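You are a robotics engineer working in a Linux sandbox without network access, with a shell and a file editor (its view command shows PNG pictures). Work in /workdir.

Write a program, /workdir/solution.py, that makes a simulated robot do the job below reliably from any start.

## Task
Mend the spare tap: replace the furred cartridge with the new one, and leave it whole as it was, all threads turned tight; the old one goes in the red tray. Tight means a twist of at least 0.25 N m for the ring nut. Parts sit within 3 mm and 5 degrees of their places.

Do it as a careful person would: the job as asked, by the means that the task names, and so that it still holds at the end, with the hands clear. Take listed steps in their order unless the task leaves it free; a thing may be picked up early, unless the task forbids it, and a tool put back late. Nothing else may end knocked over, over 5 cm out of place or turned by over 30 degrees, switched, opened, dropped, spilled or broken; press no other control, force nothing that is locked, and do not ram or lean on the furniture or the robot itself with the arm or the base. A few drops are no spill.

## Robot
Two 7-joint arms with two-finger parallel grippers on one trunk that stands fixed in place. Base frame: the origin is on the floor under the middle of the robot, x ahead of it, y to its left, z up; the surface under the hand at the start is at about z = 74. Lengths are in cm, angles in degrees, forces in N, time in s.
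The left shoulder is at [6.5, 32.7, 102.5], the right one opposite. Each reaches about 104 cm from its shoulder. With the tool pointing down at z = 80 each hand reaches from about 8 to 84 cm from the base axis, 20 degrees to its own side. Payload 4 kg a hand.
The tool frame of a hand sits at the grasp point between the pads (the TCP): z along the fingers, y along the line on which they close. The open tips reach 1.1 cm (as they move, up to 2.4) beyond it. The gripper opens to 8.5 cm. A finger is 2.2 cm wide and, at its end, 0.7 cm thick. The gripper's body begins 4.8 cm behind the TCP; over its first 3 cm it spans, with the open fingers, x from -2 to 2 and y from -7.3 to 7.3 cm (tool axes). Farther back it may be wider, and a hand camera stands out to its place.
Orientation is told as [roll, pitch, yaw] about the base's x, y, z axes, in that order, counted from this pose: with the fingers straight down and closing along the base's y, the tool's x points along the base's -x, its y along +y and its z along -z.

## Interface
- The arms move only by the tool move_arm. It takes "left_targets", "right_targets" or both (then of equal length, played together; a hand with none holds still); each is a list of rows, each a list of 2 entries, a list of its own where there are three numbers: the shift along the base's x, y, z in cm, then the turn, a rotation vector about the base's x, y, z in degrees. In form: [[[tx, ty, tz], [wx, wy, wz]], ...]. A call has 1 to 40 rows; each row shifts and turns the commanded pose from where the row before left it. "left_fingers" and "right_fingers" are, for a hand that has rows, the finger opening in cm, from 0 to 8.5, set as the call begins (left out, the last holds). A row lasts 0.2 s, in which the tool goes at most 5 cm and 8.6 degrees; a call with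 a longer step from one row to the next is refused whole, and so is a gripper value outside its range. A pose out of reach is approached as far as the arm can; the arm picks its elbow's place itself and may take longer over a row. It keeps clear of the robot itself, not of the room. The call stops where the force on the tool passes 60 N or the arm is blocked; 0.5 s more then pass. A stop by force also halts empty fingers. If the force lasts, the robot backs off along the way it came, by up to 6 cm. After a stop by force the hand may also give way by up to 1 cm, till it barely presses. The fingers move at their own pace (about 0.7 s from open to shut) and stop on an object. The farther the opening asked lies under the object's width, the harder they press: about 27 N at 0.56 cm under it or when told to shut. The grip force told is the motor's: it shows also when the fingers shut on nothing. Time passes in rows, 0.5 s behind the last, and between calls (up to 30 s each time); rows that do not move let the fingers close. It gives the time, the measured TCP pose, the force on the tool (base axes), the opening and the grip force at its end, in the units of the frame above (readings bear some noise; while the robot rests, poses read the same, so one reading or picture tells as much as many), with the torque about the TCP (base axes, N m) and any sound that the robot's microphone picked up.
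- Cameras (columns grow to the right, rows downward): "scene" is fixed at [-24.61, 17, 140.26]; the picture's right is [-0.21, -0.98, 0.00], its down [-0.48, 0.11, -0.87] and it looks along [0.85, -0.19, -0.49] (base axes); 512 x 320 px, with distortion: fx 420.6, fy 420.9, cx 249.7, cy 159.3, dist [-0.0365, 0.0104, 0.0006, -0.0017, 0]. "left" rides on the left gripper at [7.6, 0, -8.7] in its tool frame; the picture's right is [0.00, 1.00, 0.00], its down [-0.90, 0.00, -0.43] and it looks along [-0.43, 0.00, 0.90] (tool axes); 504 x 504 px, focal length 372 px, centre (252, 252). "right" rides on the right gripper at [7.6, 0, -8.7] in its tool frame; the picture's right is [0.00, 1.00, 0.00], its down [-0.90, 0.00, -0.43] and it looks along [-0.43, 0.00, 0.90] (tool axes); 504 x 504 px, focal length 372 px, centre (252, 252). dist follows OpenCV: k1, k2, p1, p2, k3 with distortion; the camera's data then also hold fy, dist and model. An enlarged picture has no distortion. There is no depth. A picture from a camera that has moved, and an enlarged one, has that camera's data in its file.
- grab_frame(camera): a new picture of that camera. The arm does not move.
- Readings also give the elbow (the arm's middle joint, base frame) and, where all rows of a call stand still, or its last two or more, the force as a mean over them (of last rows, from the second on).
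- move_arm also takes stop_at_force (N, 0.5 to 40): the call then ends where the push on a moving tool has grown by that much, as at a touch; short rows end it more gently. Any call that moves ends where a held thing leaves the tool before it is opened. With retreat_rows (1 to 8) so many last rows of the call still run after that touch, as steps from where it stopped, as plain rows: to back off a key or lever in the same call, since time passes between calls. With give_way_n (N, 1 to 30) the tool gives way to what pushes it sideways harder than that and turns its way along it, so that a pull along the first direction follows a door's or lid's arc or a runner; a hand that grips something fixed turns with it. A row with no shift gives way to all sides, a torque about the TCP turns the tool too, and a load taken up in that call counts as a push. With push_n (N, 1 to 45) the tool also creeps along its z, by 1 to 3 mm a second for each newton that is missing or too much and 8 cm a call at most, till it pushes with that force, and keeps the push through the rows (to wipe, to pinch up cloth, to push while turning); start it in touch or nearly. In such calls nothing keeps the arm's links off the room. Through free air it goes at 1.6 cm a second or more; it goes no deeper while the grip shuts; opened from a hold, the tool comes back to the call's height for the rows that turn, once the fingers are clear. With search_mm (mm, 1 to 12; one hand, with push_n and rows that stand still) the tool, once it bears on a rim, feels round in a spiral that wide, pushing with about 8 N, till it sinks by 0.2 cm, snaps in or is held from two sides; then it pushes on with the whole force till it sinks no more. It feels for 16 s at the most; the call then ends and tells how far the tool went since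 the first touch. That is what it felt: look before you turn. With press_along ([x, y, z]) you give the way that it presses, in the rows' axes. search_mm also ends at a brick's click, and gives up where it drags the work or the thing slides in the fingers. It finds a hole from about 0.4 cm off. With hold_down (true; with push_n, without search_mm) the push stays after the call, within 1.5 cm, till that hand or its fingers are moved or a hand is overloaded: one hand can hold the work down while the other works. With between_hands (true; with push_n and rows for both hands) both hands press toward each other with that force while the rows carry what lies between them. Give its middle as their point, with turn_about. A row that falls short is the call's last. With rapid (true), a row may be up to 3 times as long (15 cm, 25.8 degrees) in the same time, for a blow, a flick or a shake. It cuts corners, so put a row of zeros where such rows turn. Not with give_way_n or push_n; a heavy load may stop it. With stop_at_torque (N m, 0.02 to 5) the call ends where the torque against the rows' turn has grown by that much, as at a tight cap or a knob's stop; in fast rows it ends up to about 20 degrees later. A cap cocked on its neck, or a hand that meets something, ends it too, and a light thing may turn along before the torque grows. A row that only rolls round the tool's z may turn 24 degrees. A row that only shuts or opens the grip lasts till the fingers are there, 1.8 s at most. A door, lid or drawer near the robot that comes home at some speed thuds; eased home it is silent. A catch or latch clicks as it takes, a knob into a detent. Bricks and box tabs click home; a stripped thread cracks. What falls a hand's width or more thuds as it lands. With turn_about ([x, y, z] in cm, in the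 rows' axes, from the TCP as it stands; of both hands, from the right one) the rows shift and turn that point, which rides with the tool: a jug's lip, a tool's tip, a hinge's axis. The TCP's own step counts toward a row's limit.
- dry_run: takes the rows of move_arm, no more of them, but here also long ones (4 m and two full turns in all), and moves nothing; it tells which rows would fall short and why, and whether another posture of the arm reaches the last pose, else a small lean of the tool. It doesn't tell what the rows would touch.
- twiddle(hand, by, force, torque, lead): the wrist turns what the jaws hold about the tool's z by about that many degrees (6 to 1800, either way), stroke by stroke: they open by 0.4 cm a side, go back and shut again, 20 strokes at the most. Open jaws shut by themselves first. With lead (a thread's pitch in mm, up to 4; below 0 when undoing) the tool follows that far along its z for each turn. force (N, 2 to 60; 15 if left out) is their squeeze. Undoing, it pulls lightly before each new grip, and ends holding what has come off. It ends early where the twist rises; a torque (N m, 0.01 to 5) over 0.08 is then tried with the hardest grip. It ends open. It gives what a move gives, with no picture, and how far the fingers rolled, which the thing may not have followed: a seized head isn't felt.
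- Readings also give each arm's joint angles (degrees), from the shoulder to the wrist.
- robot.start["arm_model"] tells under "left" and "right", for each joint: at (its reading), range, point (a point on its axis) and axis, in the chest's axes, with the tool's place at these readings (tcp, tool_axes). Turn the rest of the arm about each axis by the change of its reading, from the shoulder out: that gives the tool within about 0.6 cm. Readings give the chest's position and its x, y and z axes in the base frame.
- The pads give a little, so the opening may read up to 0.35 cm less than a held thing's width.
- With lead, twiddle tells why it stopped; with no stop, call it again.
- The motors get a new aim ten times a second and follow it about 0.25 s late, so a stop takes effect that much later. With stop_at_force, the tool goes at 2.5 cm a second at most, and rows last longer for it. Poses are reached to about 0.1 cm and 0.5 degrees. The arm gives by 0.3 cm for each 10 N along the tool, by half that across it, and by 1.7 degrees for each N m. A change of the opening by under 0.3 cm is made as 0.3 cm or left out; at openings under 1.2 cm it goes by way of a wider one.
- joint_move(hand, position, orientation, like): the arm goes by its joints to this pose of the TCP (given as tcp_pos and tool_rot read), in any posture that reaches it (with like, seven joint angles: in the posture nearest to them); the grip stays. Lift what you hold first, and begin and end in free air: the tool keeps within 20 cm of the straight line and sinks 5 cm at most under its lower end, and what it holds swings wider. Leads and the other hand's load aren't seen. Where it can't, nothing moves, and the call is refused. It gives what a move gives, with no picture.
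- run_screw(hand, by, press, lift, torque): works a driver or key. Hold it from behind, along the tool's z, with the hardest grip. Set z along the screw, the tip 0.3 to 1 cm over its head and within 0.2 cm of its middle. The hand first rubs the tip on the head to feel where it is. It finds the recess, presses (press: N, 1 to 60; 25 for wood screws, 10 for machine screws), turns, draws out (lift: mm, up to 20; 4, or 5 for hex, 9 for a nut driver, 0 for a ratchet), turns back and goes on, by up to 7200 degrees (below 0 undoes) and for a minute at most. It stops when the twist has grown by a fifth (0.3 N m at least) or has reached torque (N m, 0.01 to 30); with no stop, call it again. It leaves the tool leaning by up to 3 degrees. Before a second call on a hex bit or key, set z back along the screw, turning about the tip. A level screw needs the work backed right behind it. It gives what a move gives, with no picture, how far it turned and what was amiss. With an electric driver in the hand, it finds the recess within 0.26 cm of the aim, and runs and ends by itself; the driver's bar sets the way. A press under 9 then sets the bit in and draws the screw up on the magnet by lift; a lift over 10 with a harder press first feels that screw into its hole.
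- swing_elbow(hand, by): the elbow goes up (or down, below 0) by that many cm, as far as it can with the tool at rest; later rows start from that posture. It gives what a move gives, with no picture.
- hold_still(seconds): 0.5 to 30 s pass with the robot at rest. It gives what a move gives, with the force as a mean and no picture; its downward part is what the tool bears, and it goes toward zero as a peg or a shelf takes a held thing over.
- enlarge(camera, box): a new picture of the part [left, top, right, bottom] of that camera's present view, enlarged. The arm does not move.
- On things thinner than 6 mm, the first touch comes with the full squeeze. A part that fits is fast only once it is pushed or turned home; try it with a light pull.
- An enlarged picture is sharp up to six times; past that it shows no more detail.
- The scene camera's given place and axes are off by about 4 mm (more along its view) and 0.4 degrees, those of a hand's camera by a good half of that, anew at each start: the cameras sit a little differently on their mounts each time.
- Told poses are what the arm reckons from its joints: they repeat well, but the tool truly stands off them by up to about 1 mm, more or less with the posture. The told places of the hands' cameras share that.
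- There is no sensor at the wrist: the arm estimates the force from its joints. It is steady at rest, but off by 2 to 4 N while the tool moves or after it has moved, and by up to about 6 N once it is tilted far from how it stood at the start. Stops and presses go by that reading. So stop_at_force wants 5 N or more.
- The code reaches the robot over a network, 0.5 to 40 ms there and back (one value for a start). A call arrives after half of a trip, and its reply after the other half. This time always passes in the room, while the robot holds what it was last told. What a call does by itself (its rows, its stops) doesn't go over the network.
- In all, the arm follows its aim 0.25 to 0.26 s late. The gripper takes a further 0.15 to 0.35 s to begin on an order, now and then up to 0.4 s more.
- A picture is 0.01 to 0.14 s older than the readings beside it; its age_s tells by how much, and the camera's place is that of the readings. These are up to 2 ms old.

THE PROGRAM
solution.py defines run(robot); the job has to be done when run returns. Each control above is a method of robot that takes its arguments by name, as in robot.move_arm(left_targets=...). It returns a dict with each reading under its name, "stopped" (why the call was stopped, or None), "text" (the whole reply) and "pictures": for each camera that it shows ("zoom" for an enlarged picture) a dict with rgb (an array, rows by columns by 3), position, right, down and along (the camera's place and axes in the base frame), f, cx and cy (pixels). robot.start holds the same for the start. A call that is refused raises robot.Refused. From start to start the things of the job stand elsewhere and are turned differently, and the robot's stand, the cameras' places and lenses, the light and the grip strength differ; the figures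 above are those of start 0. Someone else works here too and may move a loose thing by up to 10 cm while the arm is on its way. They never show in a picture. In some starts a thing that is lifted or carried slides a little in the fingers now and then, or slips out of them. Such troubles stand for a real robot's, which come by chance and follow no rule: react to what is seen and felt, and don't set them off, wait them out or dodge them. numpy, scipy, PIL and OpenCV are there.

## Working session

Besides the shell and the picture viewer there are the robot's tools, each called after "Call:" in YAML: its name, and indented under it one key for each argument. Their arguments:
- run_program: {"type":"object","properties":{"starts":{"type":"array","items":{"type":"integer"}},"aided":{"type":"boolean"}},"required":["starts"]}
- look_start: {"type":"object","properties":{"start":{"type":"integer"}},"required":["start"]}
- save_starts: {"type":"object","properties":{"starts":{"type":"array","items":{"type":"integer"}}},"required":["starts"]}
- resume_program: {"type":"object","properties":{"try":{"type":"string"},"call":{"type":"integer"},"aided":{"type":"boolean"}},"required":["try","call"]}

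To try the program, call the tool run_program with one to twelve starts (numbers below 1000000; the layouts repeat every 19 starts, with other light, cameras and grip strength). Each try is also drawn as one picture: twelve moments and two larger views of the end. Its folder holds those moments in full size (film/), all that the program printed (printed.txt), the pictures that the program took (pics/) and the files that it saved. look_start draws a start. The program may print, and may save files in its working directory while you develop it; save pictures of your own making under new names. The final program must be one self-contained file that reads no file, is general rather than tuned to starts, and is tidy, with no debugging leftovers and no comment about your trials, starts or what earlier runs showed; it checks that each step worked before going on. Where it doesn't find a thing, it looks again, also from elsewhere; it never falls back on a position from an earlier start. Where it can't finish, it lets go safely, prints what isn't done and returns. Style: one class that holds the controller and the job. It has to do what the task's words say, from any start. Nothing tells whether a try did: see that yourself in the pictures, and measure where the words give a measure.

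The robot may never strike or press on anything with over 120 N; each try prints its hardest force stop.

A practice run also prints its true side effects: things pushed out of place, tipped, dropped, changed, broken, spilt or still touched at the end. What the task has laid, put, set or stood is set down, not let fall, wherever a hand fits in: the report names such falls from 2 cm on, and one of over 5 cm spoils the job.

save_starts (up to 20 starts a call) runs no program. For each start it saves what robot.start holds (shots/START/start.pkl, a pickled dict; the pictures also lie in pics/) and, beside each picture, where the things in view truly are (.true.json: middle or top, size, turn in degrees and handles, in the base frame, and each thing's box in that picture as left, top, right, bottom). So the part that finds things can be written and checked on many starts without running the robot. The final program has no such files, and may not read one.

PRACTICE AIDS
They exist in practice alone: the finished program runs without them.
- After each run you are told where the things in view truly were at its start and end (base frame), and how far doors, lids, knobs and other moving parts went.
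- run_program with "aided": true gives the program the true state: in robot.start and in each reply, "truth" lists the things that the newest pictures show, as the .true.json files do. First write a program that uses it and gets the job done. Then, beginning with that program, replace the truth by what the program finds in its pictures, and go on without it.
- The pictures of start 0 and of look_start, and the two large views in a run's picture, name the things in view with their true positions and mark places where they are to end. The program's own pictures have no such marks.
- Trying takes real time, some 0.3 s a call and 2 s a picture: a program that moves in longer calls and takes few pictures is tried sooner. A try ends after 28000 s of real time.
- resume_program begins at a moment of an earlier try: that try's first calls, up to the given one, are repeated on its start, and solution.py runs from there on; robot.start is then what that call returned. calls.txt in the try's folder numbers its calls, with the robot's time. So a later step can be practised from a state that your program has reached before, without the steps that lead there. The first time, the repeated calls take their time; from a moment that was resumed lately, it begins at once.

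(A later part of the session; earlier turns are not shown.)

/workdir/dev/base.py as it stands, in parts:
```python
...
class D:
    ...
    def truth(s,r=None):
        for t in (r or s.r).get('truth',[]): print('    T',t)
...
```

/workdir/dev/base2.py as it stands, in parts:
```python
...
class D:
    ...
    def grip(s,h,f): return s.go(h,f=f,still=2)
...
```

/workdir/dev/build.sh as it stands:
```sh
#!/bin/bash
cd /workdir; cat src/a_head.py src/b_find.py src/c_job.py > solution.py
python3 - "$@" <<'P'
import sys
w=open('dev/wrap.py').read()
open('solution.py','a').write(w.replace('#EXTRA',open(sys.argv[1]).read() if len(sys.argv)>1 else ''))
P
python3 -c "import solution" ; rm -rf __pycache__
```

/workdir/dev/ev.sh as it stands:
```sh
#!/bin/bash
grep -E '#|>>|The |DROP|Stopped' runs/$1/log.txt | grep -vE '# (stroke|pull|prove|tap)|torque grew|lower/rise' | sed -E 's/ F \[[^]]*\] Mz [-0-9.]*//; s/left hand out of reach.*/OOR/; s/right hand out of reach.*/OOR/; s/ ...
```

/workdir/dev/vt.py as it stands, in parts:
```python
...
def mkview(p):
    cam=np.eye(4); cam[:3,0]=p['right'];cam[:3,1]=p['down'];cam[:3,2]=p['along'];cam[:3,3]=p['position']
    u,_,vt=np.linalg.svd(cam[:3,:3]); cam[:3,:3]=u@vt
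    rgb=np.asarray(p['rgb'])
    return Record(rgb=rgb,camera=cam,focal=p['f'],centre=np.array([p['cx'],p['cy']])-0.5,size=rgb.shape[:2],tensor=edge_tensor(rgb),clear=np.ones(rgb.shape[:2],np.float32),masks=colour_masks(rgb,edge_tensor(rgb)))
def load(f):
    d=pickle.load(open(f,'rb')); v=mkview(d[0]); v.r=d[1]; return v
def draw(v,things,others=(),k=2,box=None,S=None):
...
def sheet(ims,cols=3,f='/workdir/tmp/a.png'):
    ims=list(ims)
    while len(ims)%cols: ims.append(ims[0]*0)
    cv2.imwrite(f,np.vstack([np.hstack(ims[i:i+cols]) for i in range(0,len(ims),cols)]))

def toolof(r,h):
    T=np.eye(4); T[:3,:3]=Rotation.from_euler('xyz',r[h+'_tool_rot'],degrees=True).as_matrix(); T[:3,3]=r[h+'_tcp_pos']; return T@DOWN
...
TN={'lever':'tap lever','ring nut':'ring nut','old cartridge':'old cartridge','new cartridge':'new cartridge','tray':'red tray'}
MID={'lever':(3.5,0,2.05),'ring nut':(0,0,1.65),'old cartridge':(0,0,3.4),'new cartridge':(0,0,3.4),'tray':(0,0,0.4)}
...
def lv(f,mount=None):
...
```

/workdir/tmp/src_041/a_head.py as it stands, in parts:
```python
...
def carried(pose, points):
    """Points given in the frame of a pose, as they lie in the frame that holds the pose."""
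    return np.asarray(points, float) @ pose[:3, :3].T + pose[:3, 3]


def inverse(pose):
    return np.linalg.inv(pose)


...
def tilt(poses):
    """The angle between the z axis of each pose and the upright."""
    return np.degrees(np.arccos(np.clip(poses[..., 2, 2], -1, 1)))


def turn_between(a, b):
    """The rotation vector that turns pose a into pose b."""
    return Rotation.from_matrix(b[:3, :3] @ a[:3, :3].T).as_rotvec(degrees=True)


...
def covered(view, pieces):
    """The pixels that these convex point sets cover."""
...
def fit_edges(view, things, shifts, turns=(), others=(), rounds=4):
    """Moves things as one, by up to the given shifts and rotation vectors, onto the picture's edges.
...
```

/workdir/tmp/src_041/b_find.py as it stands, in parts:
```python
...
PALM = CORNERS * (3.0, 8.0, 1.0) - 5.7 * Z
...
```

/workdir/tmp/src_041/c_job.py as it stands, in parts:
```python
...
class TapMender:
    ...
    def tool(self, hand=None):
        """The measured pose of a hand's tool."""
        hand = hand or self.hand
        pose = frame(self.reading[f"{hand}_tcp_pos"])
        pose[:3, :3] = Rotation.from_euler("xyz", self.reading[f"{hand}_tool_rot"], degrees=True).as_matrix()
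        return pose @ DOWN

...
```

View /workdir/tmp/a.png

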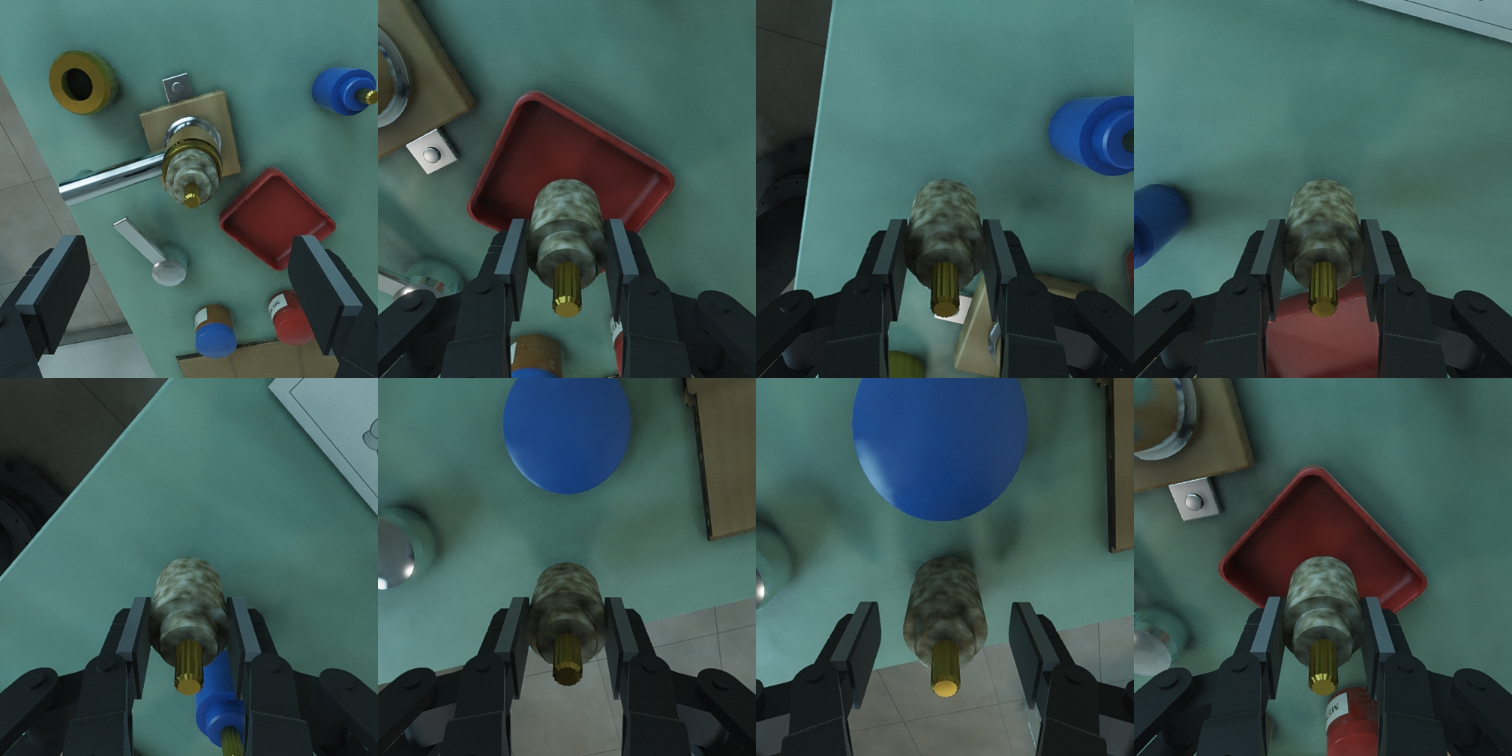

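```bash
cd /workdir && bash dev/build.sh
```

```text
(no output)
```

Call:
run_program:
  starts: [101]
  aided: true

```text
start 101: the program ran to its end; ended at 658 s after 356 calls; force stops 0; side effects: none; picture: runs/043_start101/film.png
truly, at the start (base frame, cm): new cartridge middle [59.5, 3.6, 77.4], turned -47.0 degrees; ring nut middle [51.0, -7.0, 83.3], turned -45.0 degrees; tap lever middle [48.5, -9.5, 87.4], turned -45.0 degrees; red tray top [63.1, -10.0, 74.4], turned 169.0 degrees; striped tea towel middle [55.7, 57.1, 100.8], its own corners [[68.3, 45.9, 88.7], [45.9, 68.1, 87.4], [44.0, 68.0, 89.9], [65.5, 45.8, 88.7]], 6% lying open
truly, at the end (base frame, cm): new cartridge middle [51.0, -7.0, 83.8], turned -52.0 degrees; ring nut middle [51.0, -7.0, 83.3], turned 106.0 degrees; tap lever middle [48.5, -9.5, 87.4], turned -46.0 degrees; furred cartridge middle [63.3, -9.9, 77.8], turned -51.0 degrees; red tray top [63.1, -10.0, 74.4], turned 169.0 degrees; striped tea towel middle [55.7, 57.1, 100.8], its own corners [[68.3, 45.9, 88.7], [45.9, 68.1, 87.4], [44.0, 68.0, 89.9], [65.5, 45.8, 88.7]], 6% lying open
truly, parts that move: brown carton left wall turns from 90 (shut) to 0 (open) degrees: 2 at the start, 2 to 2 on the way, 2 at the end; brown carton left bottom flap turns from 90 (shut) to 0 (open) degrees: 0 at the start, 0 to 0 on the way, 0 at the end; brown carton left top flap turns from 90 (shut) to 0 (open) degrees: 0 at the start, 0 to 0 on the way, 0 at the end; brown carton front top flap turns from 90 (shut) to 0 (open) degrees: 0 at the start, 0 to 0 on the way, 0 at the end; brown carton front bottom flap turns from 90 (shut) to 0 (open) degrees: 0 at the start, 0 to 0 on the way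, 0 at the end
 The lever: it found no proper footing. The ring nut: slip. The lever: slip. The tap is mended. right looks 48 cpu 59 grip 29.4 Ez 121.71 Ey -38.99 -1.6  inserts 3 twists 0.04 0.03 0.18 0.04 0.16 0.58 0.78
```

```bash
cd /workdir && bash dev/ev.sh 043_start101 | head -70; grep -h '# grip' runs/04[013]_start*/log.txt | sed -E 's/.*# grip ([a-z ]+) v[0-9]+ at.*\] \[([0-9. ]+)\] in tool.*/\1 \2/' | awk '{k=$1; a[k]=a[k]" "$NF} END {for (k in a) print k, a[k]}'
```

```text
 # find lever v6 at [51. -7. 85.6] tilt 0 err [0.08 0.05 0.2 ] eyaw 0.1 c 0.76 s 0.71 v 1.00
 19 40.7 take/rise r [51.07, -6.91, 89.61] [0.0, -0.1, -135.3] g 4.19 J [4, 60, 12] E [29, -22, 136] >> heard: pop
 # grip lever v8 at [ 56.4 -21. 77.5] tilt 0 err [ 0.3 -0.04 0.96] eyaw -1.0 ttilt 4 [0.48] in tool [ 0.15 -0.01 2.02]
 # setdown 0.72
The lever: it found no proper footing.
 # grip lever v10 at [38.4 -4.8 76.3] tilt 0 err [-0.02 0.03 0.22] eyaw 1.7 ttilt 2 [0.58] in tool [-0.13 -0.07 2.71]
 # setdown 0.13
 # find lever v11 at [38.4 -4.7 74. ] tilt 0 err [ 0.21 -0.02 0.05] eyaw 0.4 c 0.86 s 0.61 v 1.00
 # find lever v12 at [38.3 -4.5 74. ] tilt 0 err [0.05 0.07 0.05] eyaw -0.7 c 0.86 s 0.65 v 1.00
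 # find lever v13 at [38.3 -4.5 74. ] tilt 0 err [0.02 0.12 0.05] eyaw -0.5 c 0.76 s 0.72 v 0.98
 # grip lever v15 at [51. 4.3 77.1] tilt 0 err [-0.11 0.12 0.09] eyaw 0.8 [0.7] in tool [ 0.03 -0.05 2.69]
 # setdown 0.1
 # find lever v16 at [51.2 3.9 74. ] tilt 0 err [ 0.08 -0.02 0.05] eyaw 0.0 c 0.93 s 0.69 v 1.00
 # find ring nut v17 at [51. -6.9 81.8] tilt 0 err [-0.03 0.09 0.12] c 0.64 s 0.76 v 1.00
 82 158.9 regrip_nut/raise_elbow r [51.02, -6.93, 84.46] [-0.1, -0.3, 105.4] g 7.07 J [-19, 54, -89] E [27, -14, 134] >> OOR
100 193.5 regrip_nut/raise_elbow r [51.03, -6.89, 84.83] [-0.1, -0.1, 105.2] g 7.01 J [-15, 54, -93] E [27, -15, 134] >> OOR
109 210.6 regrip_nut/raise_elbow r [51.0, -6.92, 84.8] [0.1, 0.1, 104.9] g 7.04 J [-12, 54, -96] E [28, -16, 134] >> OOR
119 227.5 regrip_nut/raise_elbow r [50.96, -7.0, 84.9] [0.0, 0.0, 105.3] g 7.04 J [-15, 54, -92] E [27, -15, 134] >> OOR
 # grip ring nut v19 at [39.9 -7. 77.1] tilt 0 err [-0.09 -0.03 0.11] [0.67] in tool [-0.08 -0.08 2.72]
 # setdown 0.19
 # find ring nut v20 at [40.1 -6.8 74. ] tilt 0 err [-0.02 0.06 0.05] c 0.62 s 0.78 v 1.00
 # find old cartridge v21 at [51. -6.9 80.5] tilt 0 err [-0.04 0.06 0.14] c 0.72 s 0.59 v 1.00
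 # find tray v22 at [63.2 -9.8 74. ] tilt 0 err [0.06 0.18 0. ] c 0.92 s 0.65 v 0.93
 # grip old cartridge v23 at [63.1 -9.9 77.4] tilt 0 err [-0.09 0.12 0.23] [0.61] in tool [-0.02 -0.07 4.93]
 # setdown 0.21
 # find old cartridge v24 at [63.3 -9.8 74.4] tilt 0 err [0.03 0.08 0. ] c 0.98 s 0.67 v 1.00
 # find tray v25 at [63.3 -9.8 74. ] tilt 0 err [0.18 0.18 0. ] c 0.85 s 0.64 v 0.84
 # find new cartridge v26 at [59.5 3.7 74. ] tilt 0 err [0.01 0.12 0. ] c 0.93 s 0.73 v 1.00
 # find new cartridge v27 at [59.5 3.6 74. ] tilt 0 err [0.01 0.01 0. ] c 0.97 s 0.71 v 1.00
 # find new cartridge v28 at [59.5 3.5 74. ] tilt 0 err [-0. -0.06 0. ] c 0.98 s 0.64 v 1.00
 # grip new cartridge v29 at [50.9 -6.8 83.6] tilt 0 err [-0.03 0.08 0.2 ] [0.68] in tool [ 0.05 -0.1 4.84]
 # insert new cartridge 0.14
 # find new cartridge v30 at [51. -7. 80.5] tilt 0 err [0.01 0.05 0.09] c 0.85 s 0.74 v 1.00
 # find ring nut v31 at [40.1 -6.8 74. ] tilt 0 err [-0.02 0.06 0.05] c 0.62 s 0.79 v 1.00
 # find ring nut v32 at [40.1 -7. 74. ] tilt 0 err [-0.04 -0.07 0.05] c 0.77 s 0.73 v 1.00
 # find ring nut v33 at [40.1 -7. 74. ] tilt 0 err [ 0.01 -0.1 0.05] c 0.89 s 0.63 v 1.00
211 367.6 travel/rise r [40.15, -7.0, 88.68] [0.2, 0.1, -39.9] g 3.01 J [26, 54, 78] E [29, -30, 138] >> stopped in row 4 (right hand): the held thing left the tool; the 
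The ring nut: it slipped out of the fingers.
 # find ring nut v34 at [38.9 -8.1 74. ] tilt 0 err [0.03 0.08 0.05] c 0.61 s 0.79 v 1.00
 # find ring nut v35 at [38.9 -8.2 74. ] tilt 0 err [ 0.01 -0.01 0.05] c 0.77 s 0.72 v 1.00
 # find ring nut v36 at [38.9 -8.3 74. ] tilt 0 err [ 0.02 -0.05 0.05] c 0.89 s 0.62 v 1.00
 # grip ring nut v37 at [50.9 -6.9 87.8] tilt 0 err [-0.06 0.01 0.13] [0.69] in tool [ 0.05 -0.09 2.5 ]
 # insert ring nut 0.16
236 408.3 regrip_nut/raise_elbow r [51.13, -6.83, 85.05] [0.0, -0.3, -44.8] g 7.04 J [6, 53, 100] E [31, -22, 135] >> OOR
247 434.9 regrip_nut/raise_elbow r [50.81, -7.01, 84.99] [-0.1, 0.1, -44.8] g 7.07 J [16, 54, 92] E [33, -25, 134] >> OOR
291 532.9 regrip_nut/raise_elbow r [50.77, -7.39, 84.99] [0.3, 0.1, -44.9] g 7.04 J [13, 53, 95] E [32, -24, 135] >> OOR
302 549.5 regrip_nut/raise_elbow r [51.03, -6.95, 84.58] [0.1, -0.2, -44.1] g 7.04 J [19, 54, 91] E [33, -25, 134] >> OOR
 # find ring nut v38 at [51. -7. 81.6] tilt 0 err [ 0.01 -0.02 -0.08] c 0.57 s 0.72 v 1.00
 # find lever v39 at [51.2 3.9 74. ] tilt 0 err [0.07 0.06 0.05] eyaw 1.2 c 0.91 s 0.63 v 1.00
 # find lever v40 at [51.1 3.9 74. ] tilt 0 err [-0.04 0.02 0.05] eyaw 0.7 c 0.83 s 0.66 v 1.00
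 # find lever v41 at [51.1 3.9 74. ] tilt 0 err [-0.05 0.06 0.05] eyaw 0.4 c 0.77 s 0.71 v 0.98
321 580.6 travel/rise r [51.02, 4.0, 88.65] [0.0, 0.2, -120.7] g 0.0 J [4, 66, 18] E [30, -16, 132] >> stopped in row 4 (right hand): the held thing left the tool; the co
The lever: it slipped out of the fingers.
 # find lever v42 at [50.7 5.2 74. ] tilt 0 err [ 0.08 -0.03 0.05] eyaw -0.2 c 0.92 s 0.73 v 1.00
 # find lever v43 at [50.6 5.3 74. ] tilt 0 err [-0.06 0.08 0.05] eyaw 0.8 c 0.73 s 0.66 v 1.00
 # find lever v44 at [50.6 5.3 74. ] tilt 0 err [-0.06 0.06 0.05] eyaw 0.3 c 0.69 s 0.76 v 0.98
 # grip lever v45 at [51.1 -7. 88.2] tilt 0 err [ 0.05 -0.04 0.12] eyaw 1.0 [0.69] in tool [-0.01 -0.08 2.48]
 # insert lever -0.02
346 637.2 fit_lever/rise r [50.98, -6.98, 90.67] [0.0, -0.1, 44.9] g 0.0 J [-28, 66, -143] E [23, -11, 135] >> heard: snap | stopped in row 27 (right hand): FORCE
 # find lever v46 at [51. -6.9 85.4] tilt 0 err [0.01 0.13 0.08] eyaw 0.4 c 0.80 s 0.70 v 1.00
 # find old cartridge v47 at [63.3 -9.9 74.4] tilt 0 err [0.05 0.02 0. ] c 0.96 s 0.65 v 1.00
 # find tray v48 at [ 63.1 -10. 74. ] tilt 0 err [0.04 0.01 0. ] c 0.87 s 0.65 v 0.84
The tap is mended.
new  0.64 0.68 0.69 0.65 0.67 0.65 0.65 0.68 0.65 0.71 0.66 0.64 0.72 0.72 0.7 0.66 0.67 0.72 0.66 0.65 0.68 0.7 0.66 0.72 0.68
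ring  0.74 0.7 0.74 0.71 0.69 0.72 0.69 0.72 0.73 0.71 0.74 0.65 0.69 0.7 0.7 0.71 0.75 0.72 0.74 0.7 0.74 0.76 0.74 0.7 0.75 0.71 0.76 0.7 0.73 0.7 0.76 0.64 0.72 0.75 0.74 0.74 0.71 0.72 0.73 0.74 0.67 0.69
old  0.67 0.61 0.56 0.51 0.62 0.52 0.62 0.66 0.58 0.53 0.62 0.56 0.6 0.58 0.59 0.64 0.59 0.62 0.61 0.55 0.59 0.53 0.61
#  2.58] 2.83] 2.47] 2.43] 2.67] 2.27] 2.64] 2.49] 2.27] 2.57] 2.57] 5.18] 3.96] 3.58] 2.36] 2.47] 2.55] 2.62] 2.25] 2.66] ] 2.69] 2.61] 2.51] 2.51] 2.39] 2.39] ] 2.23] 2.58] 2.33] ] 2.22] 2.59] 2.37] 0.71] 2.47] 2.58] 2.33] 2.52] 2.55] 2.69] 2.53] 2.35] 2.41] 2.91] 4.98] ] ] 2.51] 2.38] 2.46] 2.64] 2.59] 2.35] 2.52] 2.45] 2.59] 2.02] 2.71] 2.69] 2.48]
```

```bash
cd /workdir && cat > tmp/t14.py <<'E'
exec(open('/workdir/dev/vt.py').read())
exec(open('/workdir/src/c_job.py').read())
ref=lv('runs/043_start101/v23.pkl'); told=inverse(ref.tool)@ref.told
def fit(v,tool,name,grip):
    v.clear=1-covered(v,[carried(tool,PALM)]).astype(np.float32)
    pose=tool@grip
    across, along = np.cross(tool[:3, 1], pose[:3, 2]), pose[:3, 2]
    turns = [along] * (name == "lever")
    pose, support = fit_edges(v, [(name, pose)], [0.7 * across, 0.9 * along], [14 * t for t in turns]); print(' first',carried(inverse(tool),pose[:3,3]),round(support,2))
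    if support < 0.5:
        swung, ss = fit_edges(v, [(name, pose)], [0.5 * across, 0.5 * along],[14 * tool[:3, 1]] + [6 * t for t in turns], rounds=5)
        print(' swung',carried(inverse(tool),swung[:3,3]),round(ss,2),turn_between(pose,swung))
        pose = swung if ss > support + 0.06 else pose
    pose, support = fit_edges(v, [(name, pose)], [0.12 * across, 0.12 * along, 0.12 * tool[:3, 1]],[2 * t for t in turns]); print(' last',carried(inverse(tool),pose[:3,3]),round(support,2))
    return pose
ims=[]; grip=ref.d.grip; print('nominal',grip[:3,3])
for n in (162,172,181,192,204,230):
    p=json.load(open(f'runs/042_start101/pics/{n}_right.json')); p['rgb']=cv2.imread(f'runs/042_start101/pics/{n}_right.png')[...,::-1].copy()
    v=mkview(p); tool=v.camera@inverse(told); v.camera=tool@ref.d.mount
    if n==230: grip=ref.d.grip
    print(n); pose=fit(v,tool,'old cartridge',grip); grip=inverse(tool)@pose
    if n in(162,172,230): ims.append(draw(v,[('old cartridge',pose)],S=420))
v=lv('runs/043_start101/v08.pkl'); print('lever',v.d.grip[:3,3]); ims.append(draw(v,[('lever',v.tool@v.d.grip)],S=420)); pose=fit(v,v.tool,'lever',v.d.grip); ims.append(draw(v,[('lever',pose)],S=420))
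sheet(ims,3)
E
python3 tmp/t14.py
```

```text
nominal [-0.05  0.    4.99]
162
 first [-0.01 -0.    4.9 ] 0.52
 last [ 0.03 -0.05  4.8 ] 0.63
172
 first [ 0.03 -0.05  4.82] 0.51
 last [ 0.05 -0.05  4.8 ] 0.51
181
 first [ 0.03 -0.05  4.84] 0.48
 swung [ 0.02 -0.05  4.85] 0.49 [0. 0. 0.]
 last [-0.   -0.05  4.87] 0.49
192
 first [-0.02 -0.05  4.92] 0.53
 last [-0.03 -0.06  4.96] 0.55
204
 first [-0.29 -0.06  5.5 ] 0.41
 swung [-0.43 -0.06  4.87] 0.57 [-3.96  6.76 -0.06]
 last [-0.41 -0.03  4.78] 0.59
230
 first [ 0.04 -0.    4.86] 0.54
 last [ 0.12 -0.05  4.75] 0.62
lever [-0.08  0.    2.58]
 first [0.16 0.   1.99] 0.47
 swung [0.19 0.   2.02] 0.48 [-0.47 -0.8   0.15]
 last [ 0.15 -0.01  2.02] 0.48
```

View /workdir/tmp/a.png

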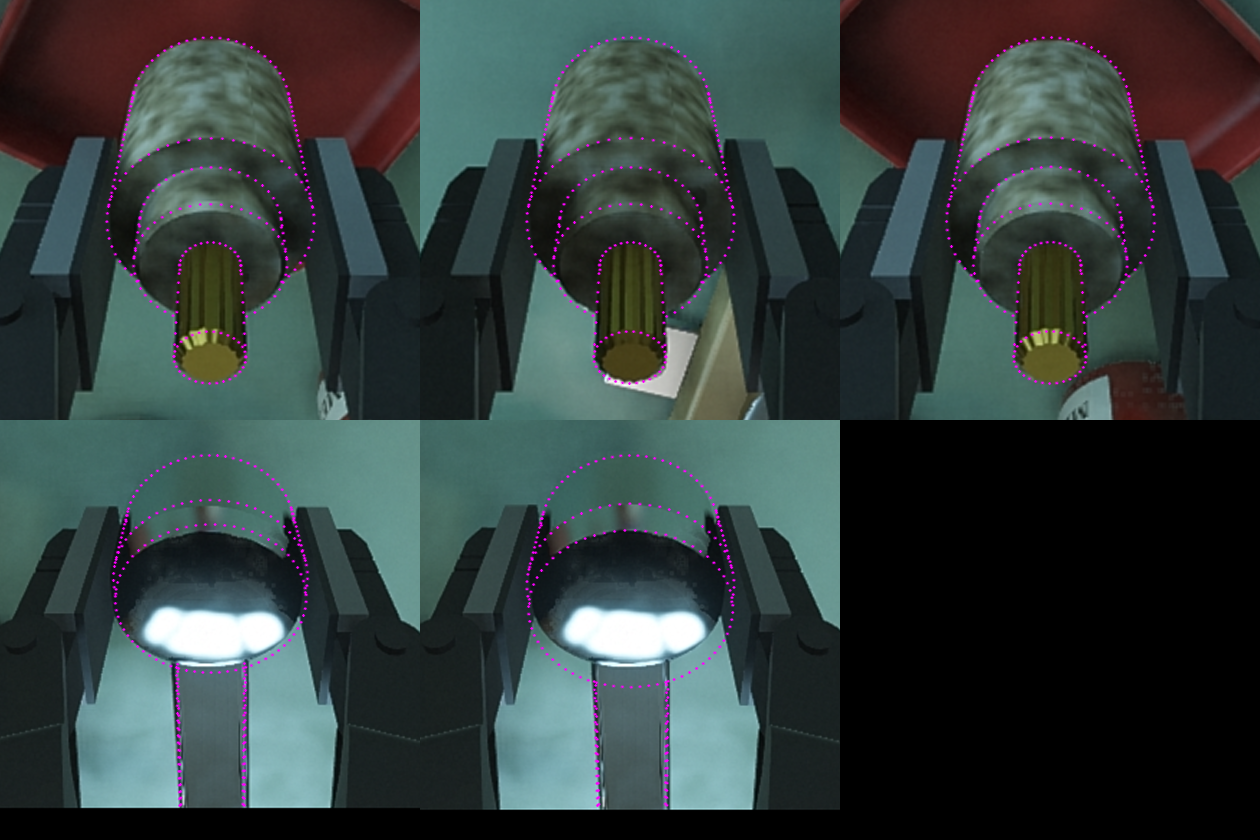

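```bash
cd /workdir && cat > tmp/t15.py <<'E'
exec(open('/workdir/dev/vt.py').read())
exec(open('/workdir/src/c_job.py').read())
cv2.setNumThreads(1)
k=int(sys.argv[1])
def quick(f):
    d=pickle.load(open(f,'rb'))
    if d['who']!='measure_grip' or TN[d['held']] not in d['truth'] or np.linalg.norm(d['mount'][:3,3])<5: return None
    p=dict(d['pic']); p['rgb']=cv2.imread(f[:-3]+'png')[...,::-1].copy()
    v=mkview(p); v.d=Record(**d); v.tool=toolof(d['r'],d['hand']); v.camera=v.tool@d['mount']
    v.clear=1-covered(v,[carried(v.tool,PALM)]).astype(np.float32); return v
out=[]
for f in sorted(glob.glob('/workdir/runs/0[34]*/v*.pkl'))[k::2]:
    v=quick(f)
    if v is None: continue
    name,tool=v.d.held,v.tool; prior=tool@v.d.grip
    across, along = np.cross(tool[:3, 1], prior[:3, 2]), prior[:3, 2]; turns = [along] * (name == "lever")
    trim=lambda p: fit_edges(v, [(name, p)], [0.12 * across, 0.12 * along, 0.12 * tool[:3, 1]],[2 * t for t in turns])
    swing=lambda p: fit_edges(v, [(name, p)], [0.5 * across, 0.5 * along],[14 * tool[:3, 1]] + [6 * t for t in turns], rounds=5)
    a=fit_edges(v, [(name, prior)], [0.7 * across, 0.9 * along], [14 * t for t in turns])
    at=trim(a[0]); s=swing(a[0]); st=trim(s[0]); s2=trim(swing(at[0])[0]); s3=trim(swing(prior)[0])
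    out.append(dict(f=f[14:-4],name=name,t=v.d.truth[TN[name]],prior=prior,pt=trim(prior),a=a,at=at,s=s,st=st,s2=s2,s3=s3))
pickle.dump(out,open(f'/workdir/tmp/grips{k}.pkl','wb'))
E
time (python3 tmp/t15.py 0 & python3 tmp/t15.py 1; wait)
cat > tmp/t16.py <<'E'
exec(open('/workdir/dev/vt.py').read())
D=sum([pickle.load(open(f'/workdir/tmp/grips{k}.pkl','rb')) for k in(0,1)],[])
def err(d,p):
    e=carried(p,MID[d['name']])-np.array(d['t']['centre']); return np.hypot(*e[:2]),e[2],abs(tilt(p)-d['t'].get('tilt',0))
def old(d):
    r=d['st'] if d['a'][1]<0.5 and d['s'][1]>d['a'][1]+0.06 else d['at']
    return r[0] if r[1]>0.35 else d['prior']
def new(th,mg,key='s2',acc=0.35):
    def f(d):
        r=d[key] if d['at'][1]<th and d[key][1]>d['at'][1]+mg else d['at']
        return r[0] if r[1]>acc else d['prior']
    return f
def score(f):
    E=np.array([err(d,f(d)) for d in D]); return 'xy>0.3 %d  z>0.5 %d tilt>5 %d  mean %s'%((E[:,0]>0.3).sum(),(np.abs(E[:,1])>0.5).sum(),(E[:,2]>5).sum(),np.abs(E).mean(0))
print(len(D)); print('prior',score(lambda d:d['prior'])); print('old',score(old))
for key in('st','s2','s3'):
  for th,mg in((0.5,0.06),(0.56,0.06),(0.56,0.03),(0.62,0.06),(1,0.06),(1,0.03)): print(key,th,mg,score(new(th,mg,key)))
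for d in D:
    e=err(d,old(d))
    if e[0]>0.35 or abs(e[1])>0.5 or e[2]>5: print(d['f'],d['name'][:5],d['t'].get('tilt'),'prior',np.round(err(d,d['prior']),1),*['%s %.2f %s'%(k,d[k][1],np.round(err(d,d[k][0]),1)) for k in('pt','at','s2','s3')])
E
python3 tmp/t16.py
```

```text
425
prior xy>0.3 11  z>0.5 18 tilt>5 8  mean [0.1  0.13 0.53]
old xy>0.3 21  z>0.5 7 tilt>5 4  mean [0.11 0.13 0.46]
st 0.5 0.06 xy>0.3 20  z>0.5 7 tilt>5 6  mean [0.11 0.13 0.48]
st 0.56 0.06 xy>0.3 21  z>0.5 7 tilt>5 6  mean [0.11 0.13 0.48]
st 0.56 0.03 xy>0.3 18  z>0.5 8 tilt>5 6  mean [0.11 0.13 0.49]
st 0.62 0.06 xy>0.3 21  z>0.5 7 tilt>5 6  mean [0.11 0.13 0.46]
st 1 0.06 xy>0.3 20  z>0.5 6 tilt>5 6  mean [0.11 0.13 0.44]
st 1 0.03 xy>0.3 16  z>0.5 7 tilt>5 7  mean [0.11 0.13 0.45]
s2 0.5 0.06 xy>0.3 21  z>0.5 7 tilt>5 6  mean [0.11 0.13 0.48]
s2 0.56 0.06 xy>0.3 22  z>0.5 7 tilt>5 6  mean [0.11 0.13 0.48]
s2 0.56 0.03 xy>0.3 18  z>0.5 6 tilt>5 5  mean [0.11 0.13 0.49]
s2 0.62 0.06 xy>0.3 22  z>0.5 7 tilt>5 6  mean [0.11 0.13 0.46]
s2 1 0.06 xy>0.3 21  z>0.5 6 tilt>5 6  mean [0.11 0.13 0.44]
s2 1 0.03 xy>0.3 17  z>0.5 5 tilt>5 5  mean [0.11 0.13 0.44]
s3 0.5 0.06 xy>0.3 20  z>0.5 7 tilt>5 6  mean [0.11 0.13 0.48]
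s3 0.56 0.06 xy>0.3 20  z>0.5 6 tilt>5 4  mean [0.11 0.13 0.45]
s3 0.56 0.03 xy>0.3 19  z>0.5 6 tilt>5 4  mean [0.11 0.13 0.48]
s3 0.62 0.06 xy>0.3 20  z>0.5 6 tilt>5 4  mean [0.11 0.13 0.43]
s3 1 0.06 xy>0.3 19  z>0.5 5 tilt>5 4  mean [0.11 0.13 0.41]
s3 1 0.03 xy>0.3 17  z>0.5 5 tilt>5 5  mean [0.11 0.12 0.43]
032_start40/v08 lever 9 prior [0.2 0.8 9. ] pt 0.54 [0.1 0.6 9. ] at 0.56 [ 0.2 -0.3  9. ] s2 0.56 [ 0.2 -0.4  7.6] s3 0.64 [ 0.1 -0.2  3.6]
032_start41/v08 lever 4 prior [0.1 0.2 3.8] pt 0.59 [0.1 0.1 3.8] at 0.64 [0.2 0.5 3.8] s2 0.71 [0.1 0.1 1. ] s3 0.70 [0.1 0.2 0.1]
035_start51/v51 lever 13 prior [ 0.3  1.1 12.6] pt 0.54 [ 0.2  0.9 12.6] at 0.67 [ 0.2  0.  12.6] s2 0.67 [ 0.2 -0.  10.7] s3 0.69 [ 0.2 -0.2  6.7]
035_start56/v08 lever 4 prior [0.1 0.3 3.9] pt 0.55 [0.2 0.4 3.9] at 0.55 [0.2 0.5 3.9] s2 0.62 [0.1 0.2 1.2] s3 0.62 [0.1 0.2 1.3]
036_start45/v17 lever 91 prior [ 0.1 -0.4  1.5] pt 0.48 [ 0.1 -0.2  1.5] at 0.53 [ 0.4 -0.9  1.5] s2 0.53 [ 0.4 -0.9  1.5] s3 0.52 [ 0.4 -0.9  0.1]
036_start60/v12 lever 39 prior [ 0.6 -0.6  6. ] pt 0.28 [ 0.8 -0.7  6. ] at 0.35 [ 1.4 -0.7  6. ] s2 0.41 [ 2.  -1.4  2.5] s3 0.42 [ 1.5 -0.8  1.2]
036_start60/v14 lever 89 prior [ 0.3 -2.   0.8] pt 0.37 [ 0.3 -2.   0.8] at 0.40 [ 0.3 -1.7  0.8] s2 0.40 [ 0.3 -1.7  1.1] s3 0.40 [ 0.5 -2.1  2.3]
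036_start60/v24 lever 35 prior [ 0.1 -0.   1.9] pt 0.41 [0.  0.  1.9] at 0.41 [0.6 0.  1.9] s2 0.47 [0.  0.  1.6] s3 0.48 [0.  0.  1.9]
036_start60/v46 lever 35 prior [ 0.1 -0.1  1.8] pt 0.42 [ 0.2 -0.1  1.8] at 0.42 [ 0.4 -0.3  1.8] s2 0.46 [ 0.5 -0.3  0.9] s3 0.47 [ 0.5 -0.3  0.2]
037_start45/v37 lever 35 prior [ 0.2 -0.1  1.9] pt 0.41 [ 0.2 -0.1  1.9] at 0.45 [ 0.8 -0.2  1.9] s2 0.45 [ 0.8 -0.2  1.6] s3 0.48 [ 0.4 -0.1  1.9]
037_start62/v22 lever 34 prior [ 0.1 -0.1  0.9] pt 0.39 [0.2 0.  0.9] at 0.41 [ 0.5 -0.   0.9] s2 0.45 [ 0.2 -0.   1.8] s3 0.46 [ 0.2 -0.   1.8]
039_start59/v49 lever 93 prior [ 0.1 -0.1  3.1] pt 0.45 [0.2 0.2 3.1] at 0.44 [ 0.5 -0.3  3.1] s2 0.47 [0.2 0.2 0. ] s3 0.50 [0.1 0.2 1.4]
043_start101/v08 lever 4 prior [0.1 0.4 4. ] pt 0.54 [0.2 0.3 4. ] at 0.48 [0.3 1.  4. ] s2 0.62 [0.2 0.1 0.5] s3 0.61 [0.2 0.2 1.6]
033_start53/v16 old c 0 prior [ 0.1 -0.   0. ] pt 0.47 [0.1 0.  0. ] at 0.42 [ 0.4 -0.2  0. ] s2 0.48 [ 0.2 -0.2  3.3] s3 0.47 [ 0.4 -0.3  3.3]
034_start49/v34 ring  3 prior [0.3 0.6 3. ] pt 0.27 [0.5 0.5 3. ] at 0.64 [0.4 0.2 3. ] s2 0.73 [0.2 0.2 1. ] s3 0.73 [0.3 0.2 1. ]
035_start51/v32 lever 90 prior [ 0.1 -0.2  0.1] pt 0.48 [ 0.2 -0.2  0.1] at 0.48 [ 0.2 -0.7  0.1] s2 0.50 [ 0.3 -0.7  0.9] s3 0.50 [ 0.3 -0.7  1.1]
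037_start55/v21 lever 34 prior [ 0.1 -0.1  0.8] pt 0.42 [ 0.1 -0.1  0.8] at 0.44 [ 0.4 -0.3  0.8] s2 0.45 [ 0.4 -0.3  0. ] s3 0.45 [ 0.5 -0.3  0.1]
037_start55/v45 lever 33 prior [ 0.1 -0.   0.1] pt 0.44 [ 0.2 -0.   0.1] at 0.44 [ 0.7 -0.4  0.1] s2 0.47 [ 0.5 -0.3  1.5] s3 0.43 [0.1 0.  1.8]
037_start55/v47 lever 33 prior [ 0.7 -0.4  0.2] pt 0.52 [ 0.5 -0.3  0.2] at 0.52 [ 0.6 -0.3  0.2] s2 0.53 [ 0.6 -0.3  0.4] s3 0.52 [ 0.6 -0.3  1.5]
038_start45/v31 lever 33 prior [0.2 0.  0. ] pt 0.53 [ 0.2 -0.1  0. ] at 0.53 [ 0.4 -0.2  0. ] s2 0.53 [ 0.4 -0.2  0. ] s3 0.53 [ 0.4 -0.2  0. ]
039_start59/v12 lever 180 prior [0.3 0.6 7.2] pt 0.43 [0.3 0.6 7.2] at 0.44 [0.4 0.4 7.2] s2 0.44 [0.4 0.4 7.2] s3 0.43 [0.3 0.6 7.2]
039_start59/v36 lever 29 prior [0.2 0.  0.2] pt 0.51 [0.2 0.  0.2] at 0.50 [ 0.6 -0.   0.2] s2 0.50 [ 0.6 -0.   0.5] s3 0.51 [ 0.6 -0.   0.2]
039_start60/v27 lever 28 prior [ 0.1 -0.   0.1] pt 0.44 [ 0.1 -0.1  0.1] at 0.46 [ 0.6 -0.3  0.1] s2 0.47 [ 0.6 -0.3  0.7] s3 0.47 [ 0.5 -0.3  0.6]
039_start60/v41 lever 163 prior [ 0.8 -0.5 10.1] pt 0.40 [ 0.6 -0.6 10.1] at 0.46 [ 0.3 -0.1 10.1] s2 0.53 [ 0.3 -0.2  4.8] s3 0.52 [ 0.3 -0.2  6.3]
real	5m51.507s
user	11m12.921s
sys	0m24.139s
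```

```bash
cd /workdir && python3 - <<'E'
s=open('tmp/t16.py').read().split('print(len(D))')[0]
exec(s)
def three(b,h,keys=('pt','at','s3')):
    def f(d):
        w=dict(pt=b,at=0,s3=-h)
        k=max(keys,key=lambda k:d[k][1]+w[k]); return d[k][0] if d[k][1]>0.35 else d['prior']
    return f
print('old',score(old))
for b in(0,0.02,0.04,0.06):
    for h in(0,0.02,0.04,0.06): print(b,h,score(three(b,h)))
for b in(0.02,0.04,0.06,0.08): print('two',b,score(three(b,0,('pt','s3'))))
# precision near the tap
near=[d for d in D if d['prior'][2,3]>80]
print(len(near))
for nm,f in (('old',old),('.04 .02',three(.04,.02)),('.02 .02',three(.02,.02)),('.02 .04',three(.02,.04)),('.04 .04',three(.04,.04)),('0 .04',three(0,.04)),('two',three(.04,0,('pt','s3')))):
    E=np.array([err(d,f(d)) for d in near]); print(nm,np.round(np.abs(E).mean(0),3),np.round(np.percentile(np.abs(E),95,axis=0),3),np.round(np.abs(E).max(0),2))
E
```

```text
old xy>0.3 21  z>0.5 7 tilt>5 4  mean [0.11 0.13 0.46]
0 0 xy>0.3 16  z>0.5 6 tilt>5 5  mean [0.11 0.13 0.6 ]
0 0.02 xy>0.3 15  z>0.5 4 tilt>5 5  mean [0.1  0.12 0.42]
0 0.04 xy>0.3 15  z>0.5 4 tilt>5 5  mean [0.1  0.12 0.42]
0 0.06 xy>0.3 17  z>0.5 4 tilt>5 4  mean [0.1  0.12 0.42]
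0.02 0 xy>0.3 13  z>0.5 6 tilt>5 5  mean [0.1  0.12 0.42]
0.02 0.02 xy>0.3 11  z>0.5 5 tilt>5 4  mean [0.1  0.12 0.4 ]
0.02 0.04 xy>0.3 10  z>0.5 5 tilt>5 4  mean [0.1  0.12 0.41]
0.02 0.06 xy>0.3 10  z>0.5 5 tilt>5 4  mean [0.1  0.12 0.44]
0.04 0 xy>0.3 9  z>0.5 5 tilt>5 4  mean [0.1  0.12 0.4 ]
0.04 0.02 xy>0.3 7  z>0.5 5 tilt>5 4  mean [0.1  0.12 0.4 ]
0.04 0.04 xy>0.3 6  z>0.5 5 tilt>5 4  mean [0.1  0.12 0.44]
0.04 0.06 xy>0.3 6  z>0.5 6 tilt>5 5  mean [0.1  0.12 0.46]
0.06 0 xy>0.3 6  z>0.5 4 tilt>5 4  mean [0.1  0.12 0.4 ]
0.06 0.02 xy>0.3 5  z>0.5 4 tilt>5 4  mean [0.1  0.12 0.42]
0.06 0.04 xy>0.3 5  z>0.5 5 tilt>5 5  mean [0.1  0.12 0.46]
0.06 0.06 xy>0.3 5  z>0.5 5 tilt>5 5  mean [0.1  0.12 0.46]
two 0.02 xy>0.3 14  z>0.5 7 tilt>5 5  mean [0.1  0.12 0.42]
two 0.04 xy>0.3 10  z>0.5 6 tilt>5 4  mean [0.1  0.12 0.41]
two 0.06 xy>0.3 7  z>0.5 5 tilt>5 4  mean [0.1  0.12 0.4 ]
two 0.08 xy>0.3 6  z>0.5 5 tilt>5 4  mean [0.1  0.12 0.43]
174
old [0.08 0.11 0.36] [0.16 0.25 0.9 ] [0.3  0.46 5.16]
.04 .02 [0.08 0.1  0.32] [0.17 0.22 0.79] [0.3  0.32 6.26]
.02 .02 [0.08 0.1  0.29] [0.17 0.21 0.64] [0.3  0.28 6.26]
.02 .04 [0.08 0.1  0.32] [0.17 0.22 0.79] [0.3  0.32 6.26]
.04 .04 [0.08 0.11 0.35] [0.17 0.22 0.87] [0.3  0.38 6.26]
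0 .04 [0.08 0.11 0.3 ] [0.16 0.23 0.77] [0.3  0.36 6.26]
two [0.08 0.11 0.3 ] [0.17 0.21 0.73] [0.3  1.63 6.26]
```

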